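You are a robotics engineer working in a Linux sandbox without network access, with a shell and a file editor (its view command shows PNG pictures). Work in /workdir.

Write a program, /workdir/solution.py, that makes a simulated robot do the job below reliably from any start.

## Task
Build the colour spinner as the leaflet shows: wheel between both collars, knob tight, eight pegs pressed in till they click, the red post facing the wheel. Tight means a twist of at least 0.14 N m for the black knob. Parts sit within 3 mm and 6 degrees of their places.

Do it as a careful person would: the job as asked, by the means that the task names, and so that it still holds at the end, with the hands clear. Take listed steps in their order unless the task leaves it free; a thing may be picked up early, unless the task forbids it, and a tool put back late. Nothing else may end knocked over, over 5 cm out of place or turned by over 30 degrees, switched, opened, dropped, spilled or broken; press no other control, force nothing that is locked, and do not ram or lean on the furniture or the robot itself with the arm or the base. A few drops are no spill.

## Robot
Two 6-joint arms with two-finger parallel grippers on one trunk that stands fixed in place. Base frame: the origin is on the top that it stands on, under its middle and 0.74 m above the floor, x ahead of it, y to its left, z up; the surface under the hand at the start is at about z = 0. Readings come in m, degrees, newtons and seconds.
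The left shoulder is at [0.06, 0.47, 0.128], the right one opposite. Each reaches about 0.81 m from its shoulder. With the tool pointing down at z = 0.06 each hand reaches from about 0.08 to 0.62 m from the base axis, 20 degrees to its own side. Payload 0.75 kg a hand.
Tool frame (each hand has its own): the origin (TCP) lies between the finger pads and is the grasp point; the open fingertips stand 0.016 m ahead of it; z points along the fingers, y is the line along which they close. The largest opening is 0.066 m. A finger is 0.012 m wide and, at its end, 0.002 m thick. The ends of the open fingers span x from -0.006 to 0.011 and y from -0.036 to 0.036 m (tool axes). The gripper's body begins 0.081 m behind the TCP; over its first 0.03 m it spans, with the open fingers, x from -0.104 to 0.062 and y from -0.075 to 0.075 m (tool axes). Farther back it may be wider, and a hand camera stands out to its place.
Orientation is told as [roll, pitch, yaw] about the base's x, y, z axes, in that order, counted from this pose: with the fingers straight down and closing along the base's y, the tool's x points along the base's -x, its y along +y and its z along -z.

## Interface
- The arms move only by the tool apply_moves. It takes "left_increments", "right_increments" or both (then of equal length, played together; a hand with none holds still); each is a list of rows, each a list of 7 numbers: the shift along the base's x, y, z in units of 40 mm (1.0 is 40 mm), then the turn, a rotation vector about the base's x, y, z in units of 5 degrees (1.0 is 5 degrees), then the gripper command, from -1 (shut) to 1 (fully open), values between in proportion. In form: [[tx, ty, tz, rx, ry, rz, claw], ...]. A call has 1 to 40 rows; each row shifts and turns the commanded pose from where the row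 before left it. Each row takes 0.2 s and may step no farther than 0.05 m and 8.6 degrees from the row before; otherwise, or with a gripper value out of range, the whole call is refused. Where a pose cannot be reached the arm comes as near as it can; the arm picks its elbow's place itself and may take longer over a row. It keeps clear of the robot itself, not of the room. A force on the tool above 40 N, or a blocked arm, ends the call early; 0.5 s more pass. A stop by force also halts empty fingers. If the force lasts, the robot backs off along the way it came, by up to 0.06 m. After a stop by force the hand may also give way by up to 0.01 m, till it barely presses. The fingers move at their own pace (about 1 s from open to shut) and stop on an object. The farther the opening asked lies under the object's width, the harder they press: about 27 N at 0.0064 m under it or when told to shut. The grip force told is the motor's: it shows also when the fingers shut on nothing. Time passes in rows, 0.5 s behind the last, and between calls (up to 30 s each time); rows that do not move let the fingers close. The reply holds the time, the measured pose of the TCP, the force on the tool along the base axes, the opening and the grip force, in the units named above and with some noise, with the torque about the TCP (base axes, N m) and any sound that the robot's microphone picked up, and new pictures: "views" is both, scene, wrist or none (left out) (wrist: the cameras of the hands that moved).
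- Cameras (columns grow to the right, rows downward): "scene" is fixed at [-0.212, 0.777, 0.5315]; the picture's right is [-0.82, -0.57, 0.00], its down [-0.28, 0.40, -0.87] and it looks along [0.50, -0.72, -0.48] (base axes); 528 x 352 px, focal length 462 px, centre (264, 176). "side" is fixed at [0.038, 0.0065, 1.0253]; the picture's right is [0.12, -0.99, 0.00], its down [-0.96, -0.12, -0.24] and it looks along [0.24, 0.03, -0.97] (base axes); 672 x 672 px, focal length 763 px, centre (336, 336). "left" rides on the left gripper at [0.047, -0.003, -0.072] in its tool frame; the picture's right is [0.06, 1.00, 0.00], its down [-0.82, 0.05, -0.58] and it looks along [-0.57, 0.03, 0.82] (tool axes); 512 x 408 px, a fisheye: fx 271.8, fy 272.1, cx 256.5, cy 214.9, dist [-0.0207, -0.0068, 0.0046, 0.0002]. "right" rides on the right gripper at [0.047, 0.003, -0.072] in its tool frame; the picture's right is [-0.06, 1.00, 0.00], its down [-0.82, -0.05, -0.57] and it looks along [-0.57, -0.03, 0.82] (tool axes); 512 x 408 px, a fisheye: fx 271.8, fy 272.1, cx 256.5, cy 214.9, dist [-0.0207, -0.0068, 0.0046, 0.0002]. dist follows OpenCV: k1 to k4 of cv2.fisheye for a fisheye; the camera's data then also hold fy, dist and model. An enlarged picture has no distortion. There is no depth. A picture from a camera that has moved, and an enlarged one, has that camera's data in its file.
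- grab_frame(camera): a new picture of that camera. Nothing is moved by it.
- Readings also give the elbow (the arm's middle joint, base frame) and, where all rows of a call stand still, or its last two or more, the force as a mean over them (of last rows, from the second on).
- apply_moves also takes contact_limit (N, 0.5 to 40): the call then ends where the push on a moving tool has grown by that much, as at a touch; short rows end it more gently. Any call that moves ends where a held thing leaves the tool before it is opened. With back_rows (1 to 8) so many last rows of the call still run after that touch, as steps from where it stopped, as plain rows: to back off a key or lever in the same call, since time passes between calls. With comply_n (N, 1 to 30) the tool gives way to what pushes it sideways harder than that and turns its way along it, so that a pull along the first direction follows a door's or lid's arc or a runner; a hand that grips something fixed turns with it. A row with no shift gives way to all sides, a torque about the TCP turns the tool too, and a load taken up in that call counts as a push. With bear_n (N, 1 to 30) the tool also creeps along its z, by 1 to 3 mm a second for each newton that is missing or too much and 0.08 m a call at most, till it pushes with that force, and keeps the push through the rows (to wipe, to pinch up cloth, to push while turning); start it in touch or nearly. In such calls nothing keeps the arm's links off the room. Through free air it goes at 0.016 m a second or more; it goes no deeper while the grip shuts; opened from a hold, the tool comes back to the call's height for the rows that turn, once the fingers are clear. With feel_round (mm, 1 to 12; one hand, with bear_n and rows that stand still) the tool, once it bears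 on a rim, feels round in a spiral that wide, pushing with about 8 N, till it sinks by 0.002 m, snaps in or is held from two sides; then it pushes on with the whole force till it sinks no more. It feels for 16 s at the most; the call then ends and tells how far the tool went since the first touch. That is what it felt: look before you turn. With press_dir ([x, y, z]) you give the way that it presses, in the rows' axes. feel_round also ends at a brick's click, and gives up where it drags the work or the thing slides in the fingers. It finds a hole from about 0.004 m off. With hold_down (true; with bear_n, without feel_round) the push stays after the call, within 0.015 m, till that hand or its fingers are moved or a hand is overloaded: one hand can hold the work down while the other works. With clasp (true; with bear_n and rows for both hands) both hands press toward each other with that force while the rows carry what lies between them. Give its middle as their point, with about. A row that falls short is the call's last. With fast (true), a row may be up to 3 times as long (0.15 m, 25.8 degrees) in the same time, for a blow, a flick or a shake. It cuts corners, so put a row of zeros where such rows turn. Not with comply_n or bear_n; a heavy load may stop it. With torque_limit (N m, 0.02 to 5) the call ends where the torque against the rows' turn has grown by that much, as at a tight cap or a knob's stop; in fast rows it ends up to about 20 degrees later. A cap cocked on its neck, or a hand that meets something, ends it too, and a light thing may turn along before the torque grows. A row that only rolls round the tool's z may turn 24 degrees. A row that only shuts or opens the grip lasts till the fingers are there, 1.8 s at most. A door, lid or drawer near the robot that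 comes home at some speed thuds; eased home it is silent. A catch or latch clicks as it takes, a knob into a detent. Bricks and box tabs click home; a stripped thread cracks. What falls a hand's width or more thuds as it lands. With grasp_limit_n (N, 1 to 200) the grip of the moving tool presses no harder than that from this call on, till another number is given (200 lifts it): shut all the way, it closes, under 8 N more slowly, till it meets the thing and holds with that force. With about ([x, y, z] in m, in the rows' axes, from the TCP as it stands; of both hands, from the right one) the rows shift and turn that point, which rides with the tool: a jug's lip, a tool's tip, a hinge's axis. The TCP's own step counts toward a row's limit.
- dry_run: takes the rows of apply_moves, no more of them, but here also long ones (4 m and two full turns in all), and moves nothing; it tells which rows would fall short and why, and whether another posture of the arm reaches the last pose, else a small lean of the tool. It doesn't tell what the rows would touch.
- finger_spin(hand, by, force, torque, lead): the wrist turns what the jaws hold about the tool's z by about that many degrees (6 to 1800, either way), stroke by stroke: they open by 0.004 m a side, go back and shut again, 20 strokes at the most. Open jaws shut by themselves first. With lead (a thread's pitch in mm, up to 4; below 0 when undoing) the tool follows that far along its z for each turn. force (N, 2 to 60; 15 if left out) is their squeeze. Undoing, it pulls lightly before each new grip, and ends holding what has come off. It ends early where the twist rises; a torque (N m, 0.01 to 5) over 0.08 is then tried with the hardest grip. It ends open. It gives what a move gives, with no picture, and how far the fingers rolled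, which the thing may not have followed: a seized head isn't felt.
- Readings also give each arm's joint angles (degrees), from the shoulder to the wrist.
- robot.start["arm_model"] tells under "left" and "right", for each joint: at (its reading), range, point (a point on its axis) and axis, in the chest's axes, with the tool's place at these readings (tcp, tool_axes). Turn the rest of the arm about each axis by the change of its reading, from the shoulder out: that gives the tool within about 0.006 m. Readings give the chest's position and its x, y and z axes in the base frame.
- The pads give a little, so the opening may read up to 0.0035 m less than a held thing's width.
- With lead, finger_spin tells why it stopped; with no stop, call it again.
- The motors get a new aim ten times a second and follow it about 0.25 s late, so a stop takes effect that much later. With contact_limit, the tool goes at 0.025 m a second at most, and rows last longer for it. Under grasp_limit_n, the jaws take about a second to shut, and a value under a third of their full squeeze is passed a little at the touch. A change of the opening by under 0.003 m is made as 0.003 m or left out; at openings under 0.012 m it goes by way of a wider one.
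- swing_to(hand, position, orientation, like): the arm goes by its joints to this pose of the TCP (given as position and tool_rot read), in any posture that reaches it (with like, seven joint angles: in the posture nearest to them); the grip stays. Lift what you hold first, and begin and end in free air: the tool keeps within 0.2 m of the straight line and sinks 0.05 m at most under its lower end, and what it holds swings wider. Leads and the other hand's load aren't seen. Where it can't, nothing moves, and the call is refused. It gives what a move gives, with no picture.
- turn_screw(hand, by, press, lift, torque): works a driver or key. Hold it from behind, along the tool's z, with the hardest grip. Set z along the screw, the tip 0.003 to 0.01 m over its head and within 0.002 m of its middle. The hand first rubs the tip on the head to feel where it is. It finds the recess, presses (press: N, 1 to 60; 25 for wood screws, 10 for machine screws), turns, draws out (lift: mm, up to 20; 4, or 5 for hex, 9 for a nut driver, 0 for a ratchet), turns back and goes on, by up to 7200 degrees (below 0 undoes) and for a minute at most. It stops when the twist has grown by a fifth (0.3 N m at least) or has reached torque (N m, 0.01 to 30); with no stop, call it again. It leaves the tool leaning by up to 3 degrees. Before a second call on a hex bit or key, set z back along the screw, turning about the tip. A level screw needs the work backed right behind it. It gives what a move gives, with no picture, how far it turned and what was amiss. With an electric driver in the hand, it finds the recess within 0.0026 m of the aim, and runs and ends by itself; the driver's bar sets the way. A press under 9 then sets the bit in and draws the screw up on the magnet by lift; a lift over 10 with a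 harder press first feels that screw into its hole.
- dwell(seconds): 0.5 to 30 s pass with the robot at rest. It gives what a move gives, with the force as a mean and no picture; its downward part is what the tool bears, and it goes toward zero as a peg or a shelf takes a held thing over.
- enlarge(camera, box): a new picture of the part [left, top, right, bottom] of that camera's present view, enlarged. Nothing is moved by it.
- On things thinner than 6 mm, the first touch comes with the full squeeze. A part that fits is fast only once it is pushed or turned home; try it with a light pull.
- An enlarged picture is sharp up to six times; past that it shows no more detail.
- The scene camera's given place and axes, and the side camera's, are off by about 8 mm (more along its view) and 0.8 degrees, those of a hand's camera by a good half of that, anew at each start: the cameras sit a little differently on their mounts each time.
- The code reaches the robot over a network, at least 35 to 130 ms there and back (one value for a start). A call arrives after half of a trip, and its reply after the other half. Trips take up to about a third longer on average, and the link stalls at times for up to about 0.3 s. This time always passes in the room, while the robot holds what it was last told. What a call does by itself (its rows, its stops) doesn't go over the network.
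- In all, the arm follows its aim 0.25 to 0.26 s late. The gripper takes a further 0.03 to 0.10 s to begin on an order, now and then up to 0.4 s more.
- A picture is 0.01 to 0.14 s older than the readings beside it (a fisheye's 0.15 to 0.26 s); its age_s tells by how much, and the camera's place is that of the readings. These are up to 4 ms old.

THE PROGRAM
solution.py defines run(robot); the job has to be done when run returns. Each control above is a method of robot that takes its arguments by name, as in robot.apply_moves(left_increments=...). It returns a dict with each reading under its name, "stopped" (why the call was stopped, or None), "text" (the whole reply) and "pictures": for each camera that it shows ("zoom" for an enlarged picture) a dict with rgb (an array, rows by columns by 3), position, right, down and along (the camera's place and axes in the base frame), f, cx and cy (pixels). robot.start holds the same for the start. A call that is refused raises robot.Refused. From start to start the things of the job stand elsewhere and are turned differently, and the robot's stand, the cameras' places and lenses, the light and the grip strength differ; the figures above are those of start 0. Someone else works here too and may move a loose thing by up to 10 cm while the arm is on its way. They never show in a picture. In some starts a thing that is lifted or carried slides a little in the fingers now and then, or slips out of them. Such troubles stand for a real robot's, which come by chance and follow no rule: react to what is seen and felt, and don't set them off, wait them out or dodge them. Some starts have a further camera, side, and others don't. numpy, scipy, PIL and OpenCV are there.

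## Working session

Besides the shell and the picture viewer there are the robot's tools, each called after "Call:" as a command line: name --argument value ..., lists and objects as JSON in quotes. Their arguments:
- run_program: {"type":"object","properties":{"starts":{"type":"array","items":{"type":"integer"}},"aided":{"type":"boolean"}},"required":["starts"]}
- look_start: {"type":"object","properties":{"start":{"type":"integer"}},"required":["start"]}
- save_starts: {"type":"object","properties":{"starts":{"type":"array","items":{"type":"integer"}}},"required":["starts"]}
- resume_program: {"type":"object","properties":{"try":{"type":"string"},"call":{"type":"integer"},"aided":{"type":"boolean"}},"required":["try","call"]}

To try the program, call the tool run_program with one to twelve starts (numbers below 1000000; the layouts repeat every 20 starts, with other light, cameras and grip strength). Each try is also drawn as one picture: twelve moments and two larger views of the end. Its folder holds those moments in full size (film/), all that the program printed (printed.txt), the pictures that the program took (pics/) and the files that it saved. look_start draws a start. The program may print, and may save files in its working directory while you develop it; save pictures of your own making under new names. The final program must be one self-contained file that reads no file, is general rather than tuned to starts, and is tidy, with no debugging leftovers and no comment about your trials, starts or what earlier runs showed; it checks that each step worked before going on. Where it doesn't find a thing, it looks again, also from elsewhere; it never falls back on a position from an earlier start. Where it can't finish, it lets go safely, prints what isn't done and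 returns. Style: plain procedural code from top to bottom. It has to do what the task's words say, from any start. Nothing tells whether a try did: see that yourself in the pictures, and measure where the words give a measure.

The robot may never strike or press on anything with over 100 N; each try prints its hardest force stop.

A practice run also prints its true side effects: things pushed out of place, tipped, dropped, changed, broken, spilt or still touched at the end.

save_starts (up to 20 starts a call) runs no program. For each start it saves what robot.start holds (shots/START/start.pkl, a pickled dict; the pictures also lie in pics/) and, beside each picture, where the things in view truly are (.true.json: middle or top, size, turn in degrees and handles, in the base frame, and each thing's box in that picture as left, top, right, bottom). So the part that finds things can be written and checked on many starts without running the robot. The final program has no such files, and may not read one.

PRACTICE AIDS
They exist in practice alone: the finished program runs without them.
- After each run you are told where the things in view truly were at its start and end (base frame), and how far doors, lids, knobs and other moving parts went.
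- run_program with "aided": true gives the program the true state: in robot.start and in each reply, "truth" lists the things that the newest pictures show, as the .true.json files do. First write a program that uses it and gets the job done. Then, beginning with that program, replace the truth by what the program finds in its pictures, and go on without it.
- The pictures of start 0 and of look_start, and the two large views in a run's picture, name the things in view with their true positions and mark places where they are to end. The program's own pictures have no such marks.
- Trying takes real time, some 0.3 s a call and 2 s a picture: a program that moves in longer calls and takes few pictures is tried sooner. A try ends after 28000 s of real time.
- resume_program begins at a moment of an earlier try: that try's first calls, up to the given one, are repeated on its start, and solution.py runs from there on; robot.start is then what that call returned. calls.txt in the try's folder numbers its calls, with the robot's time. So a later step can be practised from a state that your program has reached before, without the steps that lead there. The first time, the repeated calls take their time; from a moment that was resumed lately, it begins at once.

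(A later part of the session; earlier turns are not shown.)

```bash
cd /workdir; cat src/a_geometry.py src/b_edges.py src/c_shapes.py
```

```text
"""Builds the colour spinner: collar, wheel, collar, knob, eight pegs, red post.

Lengths are in metres and angles in radians; a pose is a 4 x 4 matrix.
"""
from functools import cache

import cv2
import numpy as np
from scipy.spatial.transform import Rotation

DEG = np.pi / 180
UP = np.array([0.0, 0.0, 1.0])
inv = np.linalg.inv
norm = np.linalg.norm


# ---------------------------------------------------------------- poses

def pose(shift=(0, 0, 0), turn=(0, 0, 0)):
    """The pose with this position and this rotation vector."""
    result = np.eye(4)
    result[:3, :3] = cv2.Rodrigues(np.array(turn, float))[0]
    result[:3, 3] = shift
    return result


def flat(x, y, z=0.0, yaw=0.0):
    """The pose of something that stands upright."""
    return pose((x, y, z), (0, 0, yaw))


def twist(six):
    return pose(six[:3], six[3:])


def untwist(frame):
    return np.r_[frame[:3, 3], Rotation.from_matrix(frame[:3, :3]).as_rotvec()]


def carry(frame, points):
    return np.asarray(points, float) @ frame[:3, :3].T + frame[:3, 3]


def raised(frame, height):
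    return flat(0, 0, height) @ frame


def upright(frame):
    return frame[2, 2] > 0.9


def covariance(spreads, axes=np.eye(4)):
    """The covariance of a twist that has these spreads along and about the axes of a pose."""
    turn = np.kron(np.eye(2), axes[:3, :3])
    return turn @ np.diag(np.square(spreads)) @ turn.T


def heading(vector):
    return np.arctan2(vector[1], vector[0])


def wrap(angle, period=2 * np.pi):
    return (angle + period / 2) % period - period / 2


def unit(vectors):
    return vectors / (norm(vectors, axis=-1, keepdims=True) + 1e-12)


# ---------------------------------------------------------------- the arms' geometry

SHOULDER = {'left': np.array([0.06, 0.47, 0.128]), 'right': np.array([0.06, -0.47, 0.128])}
UPPER_ARM, ELBOW_OFFSET, FOREARM, HAND = 0.3, 0.05955, 0.3, 0.1997
FLANGE = pose((HAND, 0, 0), (0, 90 * DEG, 0))
FINGERS_DOWN = pose(turn=(0, np.pi, 0))


def grasp_pose(point, yaw, lean=0.0, pad=(0.004, 0, 0.016)):
    """The tool's pose with its fingertips at a point, leaning so that they point along `yaw`."""
    return flat(*point, yaw) @ pose(turn=(0, -lean, 0)) @ FINGERS_DOWN @ inv(pose(pad))


def facing(tool):
    """The yaw of a tool's pose, as grasp_pose takes it."""
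    return heading(tool[:, 1]) - 90 * DEG


def forward(side, q):
    """The tool's pose at these joint angles."""
    return (pose(SHOULDER[side], (0, 0, q[0])) @ pose(turn=(0, q[1], 0))
            @ pose((ELBOW_OFFSET, 0, UPPER_ARM), (0, q[2] - 90 * DEG, 0))
            @ pose((FOREARM, 0, 0), (q[3], 0, 0)) @ pose(turn=(0, q[4], 0))
            @ pose(turn=(q[5], 0, 0)) @ FLANGE)


def wrist_offset(side, tool):
    return tool[:3, 3] - HAND * tool[:3, 2] - SHOULDER[side]


def joints(side, tool):
    """The joint angles, elbow up, that bring the tool to this pose."""
    wrist = wrist_offset(side, tool)
    upper, span = np.hypot(UPPER_ARM, ELBOW_OFFSET), norm(wrist)
    crook = np.arctan2(ELBOW_OFFSET, UPPER_ARM)
    lift = np.arccos(np.clip((upper**2 + span**2 - FOREARM**2) / (2 * upper * span), -1, 1))
    bend = np.arccos(np.clip((span**2 - upper**2 - FOREARM**2) / (2 * upper * FOREARM), -1, 1))
    q = [heading(wrist), np.arccos(wrist[2] / span) - lift - crook, bend + crook]
    rest = inv(flat(0, 0, 0, q[0]) @ pose(turn=(0, q[1] + q[2] - 90 * DEG, 0))) @ tool @ inv(FLANGE)
    return np.r_[q, np.arctan2(rest[1, 0], -rest[2, 0]), np.arccos(np.clip(rest[0, 0], -1, 1)),
                 np.arctan2(rest[0, 1], rest[0, 2])]


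def tool_reading(reply, side):
    turn = Rotation.from_euler('xyz', reply[side + '_tool_rot'], degrees=True).as_rotvec()
    return pose(reply[side + '_position'], turn) @ FINGERS_DOWN


# ---------------------------------------------------------------- pictures and edges

def prepared(picture):
    """A picture with its camera's told pose and the colour layers that the searches use."""
    shot = dict(picture)
    shot['told'] = np.eye(4)
    shot['told'][:3, :3] = Rotation.from_matrix(
        np.array([picture['right'], picture['down'], picture['along']]).T).as_matrix()
    shot['told'][:3, 3] = picture['position']
    rgb = picture['rgb'].astype(np.float32)
    shot['plain'] = rgb * np.float32(100 / np.percentile(rgb[:200, 100:400], 75))
    red, green, blue = np.log(cv2.GaussianBlur(shot['plain'], (0, 0), 1) + 6).transpose(2, 0, 1)
    shot['tints'] = np.dstack([blue - red, red + blue - 2 * green, green])
    rows, columns = np.indices(red.shape)
    shot['free'] = np.hypot(columns - shot['cx'], rows - shot['cy']) < 284
    return shot


def project(shot, points):
    """Pixels of points that are given in the fisheye camera's frame."""
    radius = np.hypot(points[:, 0], points[:, 1]) + 1e-12
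    angle = np.arctan2(radius, points[:, 2])
    scale = angle * np.polyval([*shot['dist'][::-1], 1], angle**2) / radius
    return points[:, :2] * scale[:, None] * [shot['f'], shot['fy']] + [shot['cx'], shot['cy']]


def sample(image, pixels):
    pixels = pixels.astype(np.float32)
    return cv2.remap(image, pixels[..., 0], pixels[..., 1], cv2.INTER_LINEAR,
                     borderMode=cv2.BORDER_REPLICATE)


def in_view(shot, pixels):
    """Which pixels lie in the picture and are not covered by the fingers."""
    height, width = shot['free'].shape
    column, row = np.moveaxis(np.round(pixels).astype(int), -1, 0)
    inside = (column > 2) & (row > 2) & (column < width - 3) & (row < height - 3)
    return inside & shot['free'][np.clip(row, 0, height - 1), np.clip(column, 0, width - 1)]


def find_edges(shot, pixels, normals, reach, tint):
    """How far along each normal the nearest strong edge lies, and its strength.

    Wide searches go by the step in the tints; where `tint` is given, only by steps of that kind.
    """
    wide = reach > 3
    pitch = max(0.5, reach / 8)
    steps = np.arange(-reach / pitch - 4, reach / pitch + 4.1) * pitch
    along = normals[:, ::-1] * [-1, 1]
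    profiles = sum(sample(shot['tints' if wide else 'plain'],
                          (pixels + k * 2 * pitch * along)[:, None] + steps[:, None] * normals[:, None])
                   for k in (-1, 0, 1)) / 3
    rise = (profiles[:, :-4] + profiles[:, 1:-3] - profiles[:, 3:-1] - profiles[:, 4:]) / 2
    if not wide:
        strength = norm(rise, axis=2)
    elif tint is None:
        strength = norm(rise * [100, 100, 60], axis=2)
    else:
        strength = np.clip(rise @ tint, 0, None) * 100
    steps, index = steps[2:-2], np.arange(len(pixels))
    best = np.argmax(strength * np.exp(-0.5 * (steps / reach)**2), axis=1)
    for _ in range(3):
        best = np.clip(best, 1, len(steps) - 2)
        best += np.argmax([strength[index, best + k] for k in (-1, 0, 1)], axis=0) - 1
    peaked = (best > 0) & (best < len(steps) - 1)
    best = np.clip(best, 1, len(steps) - 2)
    before, peak, after = (strength[index, best + k] for k in (-1, 0, 1))
    fraction = 0.5 * (before - after) / np.minimum(before - 2 * peak + after, -1e-6)
    return steps[best] + pitch * np.clip(fraction, -1, 1), peak * peaked


def fit_outline(shot, outline, seen, doubt, reaches, tint=None, start=None):
    """Moves a thing's outline onto the picture's edges.

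    `seen` is the thing's expected pose in the camera's frame and `doubt` the covariance of that
    pose, as a twist in the thing's own frame. Returns the twist that fits, its covariance, the
    share of the outline in view that lies on an edge, and how many points do.
    """
    shift = np.zeros(6) if start is None else np.array(start, float)
    prior = inv(doubt)
    for reach in reaches:
        frame = seen @ twist(shift)
        points, tangents = outline(inv(frame)[:3, 3])
        pixels = project(shot, carry(frame, points))
        normals = unit(project(shot, carry(frame, points + 1e-4 * tangents)) - pixels)[:, ::-1] * [-1, 1]
        offsets, strength = find_edges(shot, pixels, normals, reach, tint)
        visible = in_view(shot, pixels) & in_view(shot, pixels + offsets[:, None] * normals)
        trust = visible * np.clip((strength - 4) / 12, 0, 1)
        slopes = np.stack([((project(shot, carry(seen @ twist(shift + step), points)) - pixels)
                            * normals).sum(1) / 1e-5 for step in 1e-5 * np.eye(6)], axis=1)
        change = np.zeros(6)
        for width in np.array([4, 2, 1.4, 1, 1]) * max(0.35, reach / 6):
            weights = trust / (1 + ((offsets - slopes @ change) / width)**2) / (3 * width)**2
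            information = prior + slopes.T @ (weights[:, None] * slopes)
            change = np.linalg.solve(information, slopes.T @ (weights * offsets) - prior @ shift)
        shift += change
    hits = (trust > 0.25) & (abs(offsets - slopes @ change) < 0.9)
    DEBUG and DEBUG(shot, seen @ twist(shift), points, visible, hits)  #DEV
    return shift, inv(information), hits.sum() / max(visible.sum(), 1), hits.sum()


def line(start, end, count):
    start, end = np.array(start, float), np.array(end, float)
    shares = (np.arange(count) + 0.5) / count
    return start + shares[:, None] * (end - start), np.tile(unit(end - start), (count, 1))


def circle(centre, radius, count, first=0.0, last=2 * np.pi):
    angles = first + (last - first) * (np.arange(count) + 0.5) / count
    cos, sin, zero = np.cos(angles), np.sin(angles), np.zeros(count)
    return centre + radius * np.c_[cos, sin, zero], np.c_[-sin, cos, zero]


def rectangle(centre, length, width, count):
    corners = centre + np.array([[1, 1, 0], [-1, 1, 0], [-1, -1, 0], [1, -1, 0]]) * [length, width, 0] / 2
    return joined([line(corners[k - 1], corners[k], count) for k in range(4)])


def joined(outlines):
    return tuple(np.vstack(column) for column in zip(*outlines))


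def lathe(*profile, sides=36):
    """Points on a round body, from pairs of height and radius."""
    return np.vstack([circle((0, 0, height), radius, sides)[0] for height, radius in profile])


def block(length, width, bottom, top):
    return np.array([[x * length / 2, y * width / 2, z] for x in (-1, 1) for y in (-1, 1) for z in (bottom, top)])


def silhouette(body, eye, count):
    """The outline of a convex body as seen from the eye, anticlockwise."""
    rays = body - eye
    ahead = unit(rays.mean(0))
    across = unit(np.cross(ahead, [0.3, 0.5, 0.1]))
    plane = rays @ np.c_[np.cross(ahead, across), across] / (rays @ ahead)[:, None]
    first = cv2.convexHull(np.float32(plane * 1000), returnPoints=False)[:, 0]
    second = np.roll(first, -1)
    lengths = norm(plane[second] - plane[first], axis=1)
    marks = (np.arange(count) + 0.5) / count * lengths.sum()
    k = np.searchsorted(np.cumsum(lengths), marks)
    edges = body[second[k]] - body[first[k]]
    return body[second[k]] - ((np.cumsum(lengths)[k] - marks) / lengths[k])[:, None] * edges, unit(edges)


def silhouettes(bodies, eye, count):
    """The outline of several convex bodies together."""
    outlines, kept = [silhouette(body, eye, count) for body in bodies], []
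    for points, tangents in outlines:
        outside = np.ones(count, bool)
        for rim, way in outlines:
            if rim is not points:
                outside &= ((points - eye) @ unit(np.cross(rim - eye, way)).T).max(1) > 0.0003
        kept.append((points[outside], tangents[outside]))
    return joined(kept)


# ---------------------------------------------------------------- shapes
# Each thing's frame lies in the middle of the face that it stands on, with z up.

BOARD_SIZE, BOARD_TOP = (0.22, 0.17), 0.014
PEG_PLACES = [np.array([x, y, BOARD_TOP]) for x in (0.0675, 0.0225, -0.0225, -0.0675) for y in (-0.058, -0.010)]
POST_PLACE = np.array([-0.087, 0.050, BOARD_TOP])

BASE_SIZE, BASE_TOP = (0.23, 0.19), 0.024
SPINDLE = np.array([-0.015, 0, 0])
SOCKET = np.array([0.093, 0, BASE_TOP])
STUD_TIP = 0.091

WHEEL_RADIUS, DISC, HUB_RADIUS, HUB_TOP = 0.085, 0.0105, 0.016, 0.032
HOLE_RING, HOLE_RADIUS, SECTOR_RADIUS = 0.0693, 0.00345, 0.063
SECTORS = np.array([(40, 80, 190), (215, 210, 205), (45, 135, 65), (215, 115, 40),
                    (115, 55, 160), (45, 45, 45), (175, 35, 35), (215, 180, 35)], float)
TRAY_FLOOR = 0.006

PEG_BODY = lathe((0, 0.0065), (0.0175, 0.0065), (0.0188, 0.0056), (0.0196, 0.0035), (0.02, 0.0005))
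STUD = lathe((0.079, 0.005), (0.080, 0.005), (0.090, 0.0027), (0.091, 0.0017)) + SPINDLE

# A finger's edges at no opening: along the inner face, across the tip, along the back.
FINGER = np.array([[-22.9, 6.2, -45], [-0.6, 0, 16], [7.4, 0, 16], [9.2, 1.86, 16], [14.3, 13.4, -10]]) / 1000


def finger_outline(opening):
    edges = []
    for sign in (-1, 1):
        root, low, high, corner, back = (FINGER + [0, opening / 2, 0]) * [1, sign, 1]
        for start, end, count, trim in ((root, low, 24, 0.05), (low, high, 8, 0.2), (corner, back, 16, 0.08)):
            points, tangents = line(start + trim * (end - start), end - trim * (end - start), count)
            edges.append((points, -sign * tangents))
    return joined(edges)


def finger_patches(opening):
    """Polygons in the tool's frame that cover the two fingers as the hand's camera sees them."""
    corners = np.array([[-31, 8, -68], *(FINGER * 1000), [20, 13, -20], [27, 32, -25], [20, 70, -68]]) / 1000
    rim = joined([line(corners[k - 1], corners[k], 12) for k in range(len(corners))])[0]
    return [(rim + [0, opening / 2, 0]) * [1, sign, 1] for sign in (-1, 1)]


def board_outline(eye):
    return silhouette(block(*BOARD_SIZE, 0, BOARD_TOP), eye, 140)


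def board_details(eye):
    return joined([board_outline(eye)] + [circle(place, HOLE_RADIUS, 12) if k in job['bare'] else
                                          silhouette(PEG_BODY + place, eye, 16) for k, place in enumerate(PEG_PLACES)])


def base_outline(eye):
    return rectangle(BASE_TOP * UP, *BASE_SIZE, 40)


def base_details(eye):
    return joined([base_outline(eye), rectangle(SOCKET, 0.0155, 0.0155, 5), silhouette(STUD, eye, 24)])


def hole(number):
    return np.array([HOLE_RING * np.cos(number * 45 * DEG), HOLE_RING * np.sin(number * 45 * DEG), DISC])


def spokes(aside):
    """The straight borders of the coloured sectors, each shifted sideways by these lengths."""
    return [line(*carry(flat(0, 0, DISC, k * 45 * DEG), [(0.024, shift, 0), (0.061, shift, 0)]), 5)
            for k in range(8) for shift in aside]


WHEEL_ARCS = [circle(DISC * UP, SECTOR_RADIUS, 10, (45 * k + 4) * DEG, (45 * k + 41) * DEG) for k in range(8)]
WHEEL_OUTLINE = joined(WHEEL_ARCS + spokes([0]) + [circle(DISC * UP, WHEEL_RADIUS, 50)])
WHEEL_DETAILS = joined(WHEEL_ARCS + [circle(hole(k), HOLE_RADIUS, 16) for k in range(8)])
WHEEL_DISC = lathe((0, WHEEL_RADIUS), (DISC, WHEEL_RADIUS), sides=72)


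def wheel_outline(eye):
    return WHEEL_OUTLINE


def wheel_details(eye):
    return joined([WHEEL_DETAILS, silhouette(WHEEL_DISC, eye, 80)])


def slab_pattern(size, tint):
    """What a rectangle that stands out by this tint looks like from above."""
    def pattern(x, y):
        depth = np.minimum(size[0] / 2 - abs(x), size[1] / 2 - abs(y))
        return (np.clip(depth / 0.006, -1, 1) * (abs(depth) < 0.018))[..., None] * tint, abs(depth) < 0.018
    return pattern


def wheel_pattern(x, y):
    red, green, blue = np.log(SECTORS[(np.arctan2(y, x) // (45 * DEG)).astype(int) % 8]).transpose(2, 0, 1)
    return (np.dstack([blue - red, red + blue - 2 * green, 0 * red]),
            (np.hypot(x, y) > 0.025) & (np.hypot(x, y) < SECTOR_RADIUS))


TEAL, WALNUT = np.array([1.0, 0, 0]), np.array([0, 2.0, 0])
BIG = {
    'board': dict(pattern=slab_pattern(BOARD_SIZE, TEAL), face=BOARD_TOP, tint=TEAL,
                  outline=board_outline, details=board_details, extent=rectangle(BOARD_TOP * UP, *BOARD_SIZE, 6)[0]),
    'base': dict(pattern=slab_pattern(BASE_SIZE, WALNUT), face=BASE_TOP, tint=WALNUT,
                 outline=base_outline, details=base_details, extent=rectangle(BASE_TOP * UP, *BASE_SIZE, 6)[0]),
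    'wheel': dict(pattern=wheel_pattern, face=DISC, tint=None,
                  outline=wheel_outline, details=wheel_details, extent=circle(DISC * UP, WHEEL_RADIUS, 24)[0]),
}


def top_view(shot, height, centre, half, pitch):
    """Where the points of a level square fall in the picture, and the points themselves."""
    ticks = np.arange(-round(half / pitch), round(half / pitch) + 1) * pitch
    points = np.stack([*np.meshgrid(centre[0] + ticks, centre[1] + ticks),
                       np.full((len(ticks),) * 2, height)], axis=-1)
    return project(shot, carry(inv(camera(shot)), points.reshape(-1, 3))).reshape(len(ticks), -1, 2), points


def search(shot, name, floor, centre, half):
    """The likeliest poses of the board, the base or the wheel near a point, best first."""
    pitch, size = 0.004, 0.172
    pixels, points = top_view(shot, floor + BIG[name]['face'], centre, half + size, pitch)
    valid = np.float32(in_view(shot, pixels))[..., None]
    view = sample(shot['tints'], pixels)
    if name != 'wheel':
        usual = np.median(view[valid[..., 0] > 0], axis=0)
        view = np.clip(view, usual - [0.2, 0.2, 1], usual + [0.8, 0.3, 1]).astype(np.float32)
    filled = cv2.GaussianBlur(view * valid, (0, 0), 4) / (cv2.GaussianBlur(valid, (0, 0), 4)[..., None] + 1e-9)
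    view = np.where(valid > 0, view, filled)
    margin = round(size / pitch)
    x, y = np.meshgrid(*[np.arange(-margin, margin + 1) * pitch] * 2)
    yaws, scores = np.arange(0, 360, 6) * DEG, []
    for yaw in yaws:
        values, area = BIG[name]['pattern'](x * np.cos(yaw) + y * np.sin(yaw), y * np.cos(yaw) - x * np.sin(yaw))
        template = np.float32((values - values[area].mean(0)) * area[..., None])
        scores.append(cv2.matchTemplate(view, template, cv2.TM_CCORR))
    scores, found = np.array(scores), []
    for _ in range(4):
        k, row, column = np.unravel_index(np.argmax(scores), scores.shape)
        found.append(flat(*points[row + margin, column + margin, :2], floor, yaws[k]))
        scores[abs(wrap(yaws - yaws[k])) < 20 * DEG, max(row - 6, 0):row + 7, max(column - 6, 0):column + 7] = -np.inf
    return found
```

```bash
cd /workdir; cat src/d_motion.py src/e_seeing.py
```

```text
# ---------------------------------------------------------------- what the program knows

FULL_OPENING = 0.066
STIFFNESS = np.array([43, 260, 330, 15, 70, 15])  # of the joints, in N m per radian
BLOCKS = {'left': np.arange(0, 12), 'right': np.arange(12, 24),
          'board': np.arange(24, 30), 'base': np.arange(30, 36), 'wheel': np.arange(36, 42)}
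ARM_DOUBT = np.r_[np.array([1.5, 0.8, 0.8, 3, 2.2, 3]) * DEG, [0.0006] * 3, [0.3 * DEG] * 3]
FAST, SLOW = 0.03, 0.004  # lengths of a row

job = {}     # the robot, how far the job has got, and the covariance of all that is in doubt
arms = {}    # for each arm its readings, its commanded pose, its calibration and what it holds
things = {}  # poses of the board, the base and the wheel


class Trouble(Exception):
    """Something did not go as planned."""


def require(condition, otherwise):
    if not condition:
        raise Trouble(otherwise)


def begin(robot):
    job.update(robot=robot, doubt=np.zeros((42, 42)), done=0, mounted=False, snapped=False,
               pegs=[],       # the wheel's holes that have their peg
               bare=set(),    # the board's holes that have none
               loose={kind: [] for kind in ('collar', 'knob', 'peg', 'post')},
               left_at=None,  # where a part was last let go or lost
               upset=False)   # whether it may have fallen
    things.clear()
    for side in SHOULDER:
        arms[side] = dict(command=tool_reading(robot.start, side), asked=FULL_OPENING, error=np.zeros(12),
                          bias=np.zeros(6), way=np.zeros(6), mount=None, held=None, aim_known=False)
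        job['doubt'][np.ix_(BLOCKS[side], BLOCKS[side])] = arm_doubt(side)
    note(robot.start)


def arm_doubt(side):
    """The covariance of an arm's errors: degrees in the joints, yet only millimetres at the tool."""
    doubt, tool = np.diag(ARM_DOUBT**2), grasp_pose((0.33, 0.2 if side == 'left' else -0.2, 0.1), 0)
    slopes = np.array([(true_pose(side, tool, step) - tool)[:3, 3] / 1e-5 for step in 1e-5 * np.eye(12)])
    return inv(inv(doubt) + slopes @ slopes.T / 0.003**2)


def note(reply):
    """Takes in a reply's readings and sounds."""
    heard = reply['text'].partition('heard:')[2].split('\n')[0]
    job['snapped'] = (job['snapped'] or 'snap' in heard or 'click' in heard) and 'pop' not in heard
    for side, arm in arms.items():
        arm.update(reading=tool_reading(reply, side), opening=reply[side + '_grip_width'],
                   angles=list(reply[side + '_joint angles']))
        arm.update(squeeze=reply[side + '_grip_force'], force=np.array(reply[side + '_contact_force']), moment=np.array(reply[side + '_moment']))  #DEV
    return reply


def true_pose(side, reading=None, error=None):
    """Where the tool truly is: the joints' readings are off by constant angles."""
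    reading = arms[side]['reading'] if reading is None else reading
    error = arms[side]['error'] if error is None else error
    return forward(side, joints(side, reading) + error[:6]) @ twist(error[6:])


def wanted_joints(side, tool):
    """The readings of the joints when the tool is truly at this pose."""
    error = arms[side]['error']
    return joints(side, tool @ inv(twist(error[6:]))) - error[:6]


# ---------------------------------------------------------------- moving

def slack(q):
    """How far gravity pulls each joint off its aim, and how far friction holds it back."""
    elbow = ELBOW_OFFSET * np.cos(q[1]) + UPPER_ARM * np.sin(q[1])
    forearm = FOREARM * np.sin(q[1] + q[2])
    sag = np.array([0, 3.0 * elbow + 2.0 * forearm, 2.1 * forearm, 0, 0, 0])
    return sag * DEG, np.array([0.27, 0.42 + 1.4 * max(elbow, 0), 0.5, 0.17, 0.17, 0.3]) * DEG


def give(side, q, force):
    """How far the joints' aims have to lead for the fingertips to press down with this force."""
    heights = [carry(forward(side, q + step), (0.004, 0, 0.016))[2] for step in 1e-5 * np.eye(7, 6, -1)]
    return -force * (heights[1:] - heights[0]) / 1e-5 / STIFFNESS


def rows_to(side, goal):
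    """Rows that take the commanded pose to a goal, in the whole steps that the robot counts in."""
    arm, rows = arms[side], []
    while not rows or count > 1:
        shift = goal[:3, 3] - arm['command'][:3, 3]
        turn = untwist(goal @ inv(arm['command']))[3:] / DEG
        count = int(max(norm(shift) / 0.048, norm(turn) / 8.3)) + 1
        shift, turn = np.round(shift / count, 4), np.round(turn / count, 2)
        place = arm['command'][:3, 3] + shift
        arm['command'] = pose(turn=turn * DEG) @ arm['command']
        arm['command'][:3, 3] = place
        rows.append([*(shift / 0.04).tolist(), *(turn / 5).tolist(), float(2 * arm['asked'] / FULL_OPENING - 1)])
    return rows


def keep_lead(side):
    """Takes the joints' present lead for granted, so that joints that need not move stay still."""
    arm = arms[side]
    q = joints(side, arm['reading'])
    sag, friction = slack(q)
    arm['bias'] = joints(side, arm['command']) - q + sag - arm['way'] * friction


def lose_aim(side):
    """After a stop or a call that steers by itself, the commanded pose is only roughly known."""
    arms[side].update(command=arms[side]['reading'], aim_known=False)


def regain_aim(side):
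    """Sets the commanded pose anew. The hand has to be in free air."""
    arm = arms[side]
    if not arm['aim_known']:
        aim = raised(arm['reading'], 0.01)
        angles = Rotation.from_matrix((aim @ FINGERS_DOWN)[:3, :3]).as_euler('xyz', degrees=True).round(1)
        note(job['robot'].swing_to(hand=side, position=aim[:3, 3].tolist(), orientation=angles.tolist(), like=arm['angles']))
        arm.update(command=aim, aim_known=True)


def move(side, *legs, opening=None, rest=0, push=None, **options):
    """Moves the tool through true poses, each given with the length of its steps.

    The aims lead the joints by their sag and friction. What is still missing at the end of a
    move through free air is remembered and made up for in the next ones.
    """
    arm = arms[side]
    arm['asked'] = arm['asked'] if opening is None else opening
    q, rows, free = joints(side, arm['reading']), [], push is None
    first = q  #DEV
    for goal, step in legs:
        target = wanted_joints(side, goal)
        origin, start, end = q, forward(side, q)[:3, 3], forward(side, target)[:3, 3]
        count = int(max(norm(end - start), 0.25 * abs(target - q).max()) / step) + 1
        for share in np.arange(1, count + 1) / count:
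            between = forward(side, origin + share * (target - origin))
            between[:3, 3] = start + share * (end - start)
            before, q = q, joints(side, between)
            arm['way'] = np.where(abs(q - before) * count > 0.05 * DEG, np.sign(q - before), arm['way'])
            if push:
                arm['way'][1:3] = 1
            sag, friction = slack(q)
            rows += rows_to(side, forward(side, q - sag + arm['way'] * friction + arm['bias'] + give(side, q, push or 0)))
    rows += rows_to(side, arm['command']) * rest
    while rows:
        part, rows = rows[:40], rows[40:]
        wanted = {key: value for key, value in options.items() if key != 'views' or not rows}
        reply = note(job['robot'].apply_moves(**{side + '_increments': part}, **wanted))
        if reply['stopped']:
            LOG('STOP', reply['stopped'], SOUND(reply))  #DEV
            lose_aim(side)
            require(not free, f'the {side} arm was stopped')
            return reply
    if free and legs and arm['aim_known']:
        if norm((arm['reading'] - forward(side, q))[:3, 3]) > 0.025:
            LOG('SHORT', reply['text'])  #DEV
            lose_aim(side)
            raise Trouble(f'the {side} arm fell short')
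        if legs[-1][1] < FAST:
            arm['bias'] += 0.5 * np.clip(q - joints(side, arm['reading']), -DEG, DEG)
    LOG('  move', side[0], reply['clock'], true_pose(side)[:3, 3] * 1000, 'miss', (arm['reading'] - forward(side, q))[:3, 3] * 1000, (joints(side, arm['reading']) - q) / DEG, 'dq', (q - first) / DEG, 'F', arm['force'], 'M', arm['moment'] * 100, 'lead', (joints(side, arm['command']) - joints(side, arm['reading']) + slack(q)[0]) / DEG, 'w', arm['opening'], arm['squeeze'], SOUND(reply))  #DEV
    return reply


# ---------------------------------------------------------------- seeing

def calibrate_fingers(side, shot):
    """Finds the camera's place on the hand from the fingers in its picture."""
    arm = arms[side]
    seen = inv(shot['told']) @ arm['reading']
    outline = finger_outline(arm['opening'])
    fits = [fit_outline(shot, lambda eye: outline, seen, np.diag([0.005] * 3 + [0.004] * 3)**2,
                        (20, 14, 9, 5, 3, 2), -UP, (x, y, 0, 0, 0, 0))
            for x in (-0.008, -0.003, 0.003, 0.008) for y in (-0.006, 0, 0.006)]
    shift, _, share, _ = max(fits, key=lambda fit: fit[3])
    shot.pop('marks', 0)  #DEV
    LOG('fingers', side, shift[:3] * 1000, share)  #DEV
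    if share > 0.88:
        arm['mount'] = inv(seen @ twist(shift))


def camera(shot):
    """Where the camera was when it took this picture."""
    return true_pose(shot['side'], shot['reading']) @ arms[shot['side']]['mount']


def cover(shot, points, margin=3):
    """Marks the polygon with these corners, given in the camera's frame, as hidden."""
    mask = cv2.fillPoly(np.zeros(shot['free'].shape, np.uint8), [np.int32(project(shot, points))], 1)
    shot['free'] = shot['free'] & (cv2.dilate(mask, np.ones((2 * margin + 1,) * 2)) == 0)


def cover_body(shot, points):
    """Marks what a convex body with these points, given in the base frame, hides."""
    seen = carry(inv(camera(shot)), points)
    cover(shot, seen[cv2.convexHull(np.float32(project(shot, seen)), returnPoints=False)[:, 0]], 2)


def look(side, *legs, opening=None):
    """Moves, lets the arm come to rest and returns its camera's picture."""
    arm = arms[side]
    reply = move(side, *legs, opening=opening, rest=3, views='wrist')
    shot = prepared(reply['pictures'][side])
    KEEP(side, shot)  #DEV
    if arm['mount'] is None:
        calibrate_fingers(side, shot)
        if arm['mount'] is None:
            return None
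    shot.update(side=side, reading=arm['reading'])
    for patch in finger_patches(arm['opening']):
        cover(shot, carry(inv(arm['mount']), patch))
    if 'lens' not in arm:
        arm['lens'] = {key: shot[key] for key in ('f', 'fy', 'cx', 'cy', 'dist', 'free')}
    return shot


def visible(shot, points):
    """Which of these points, given in the base frame, the picture shows."""
    return in_view(shot, project(shot, carry(inv(camera(shot)), np.atleast_2d(points))))


def loosen(name, sideways, turn, height=0.0, tilt=0.0):
    """Widens the doubt about a thing's pose."""
    index = BLOCKS[name]
    job['doubt'][index, index] += np.array([sideways, sideways, height, tilt, tilt, turn])**2


def forget(name):
    """Starts afresh with a thing's pose. A wheel that has been lifted may lie askew."""
    job['doubt'][BLOCKS[name], :] = job['doubt'][:, BLOCKS[name]] = 0
    askew = name == 'wheel' and job['done'] > 0 and not job['mounted']
    loosen(name, 0.01, 4 * DEG, *((0.008, 3 * DEG) if askew else (0.001, 0.15 * DEG)))


def measure(shot, name, guess, reaches):
    """Fits the board, the base or the wheel, and relates the fit to all that is in doubt."""
    side, arm, shape = shot['side'], arms[shot['side']], BIG[name]
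    seen = inv(camera(shot)) @ guess
    slopes = np.zeros((6, len(job['doubt'])))
    slopes[:, BLOCKS[name]] = np.eye(6)
    for column, step in zip(BLOCKS[side], 1e-4 * np.eye(12)):
        shifted = true_pose(side, shot['reading'], arm['error'] + step) @ arm['mount']
        slopes[:, column] = untwist(inv(shifted @ seen) @ guess) / 1e-4
    doubt = slopes @ job['doubt'] @ slopes.T + np.diag([0.0003] * 3 + [0.1 * DEG] * 3)**2
    start = fit_outline(shot, shape['outline'], seen, doubt, reaches, shape['tint'])[0]
    shift, left, share, hits = fit_outline(shot, shape['details'], seen, doubt, (4, 3, 2, 2), None, start)
    return dict(guess=guess, shift=shift, doubt=doubt, left=left, slopes=slopes, share=share, hits=hits)


def adopt(shot, name, fit):
    """Lets a fit correct the thing's pose and the arm's calibration."""
    gain = job['doubt'] @ fit['slopes'].T @ inv(fit['doubt'])
    change = gain @ fit['shift']
    job['doubt'] -= gain @ (fit['doubt'] - fit['left']) @ gain.T
    things[name] = fit['guess']
    for key in things:
        things[key] = things[key] @ twist(change[BLOCKS[key]])
    for side, arm in arms.items():
        arm['error'] = arm['error'] + change[BLOCKS[side]]
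    LOG('see', name, '%.2f' % fit['share'], fit['hits'], fit['shift'][:3] * 1000, fit['shift'][3:] / DEG, 'at', things[name][:3, 3] * 1000, '%.1f' % (heading(things[name][:, 0]) / DEG), 'err', arms[shot['side']]['error'][:6] / DEG)  #DEV


def socket_darkness(shot, frame):
    """How much darker the picture is at the base's socket than around it."""
    spots = np.vstack([circle(SOCKET, 0.003, 8)[0], circle(SOCKET, 0.016, 8)[0]])
    pixels = project(shot, carry(inv(camera(shot)) @ frame, spots))
    brightness = sample(shot['tints'], pixels[None])[0, :, 2]
    return (np.median(brightness[8:]) - np.median(brightness[:8])) * in_view(shot, pixels[:8]).all()


def track(shot, name):
    """Looks for a thing where it was last seen."""
    fit = measure(shot, name, things[name], (9, 5))
    good = fit['share'] > 0.55 and fit['hits'] > 30
    if good:
        adopt(shot, name, fit)
    else:
        LOG('lost', name, fit['share'], fit['hits'])  #DEV
    return good


def discover(shot, name, floor, centre, half):
    """Looks for a thing anywhere near a point."""
    before = job['doubt'].copy()
    forget(name)
    fits = [measure(shot, name, guess, (20, 14, 9, 5)) for guess in search(shot, name, floor, centre, half)]
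    if name == 'base':
        fits = [fit for fit in fits if socket_darkness(shot, fit['guess'] @ twist(fit['shift'])) > 0.4]
    fits = [fit for fit in fits if fit['share'] > 0.75 and fit['hits'] > 100]
    if fits:
        adopt(shot, name, max(fits, key=lambda fit: fit['hits']))
    else:
        job['doubt'] = before
        LOG('not found', name)  #DEV
    return bool(fits)
```

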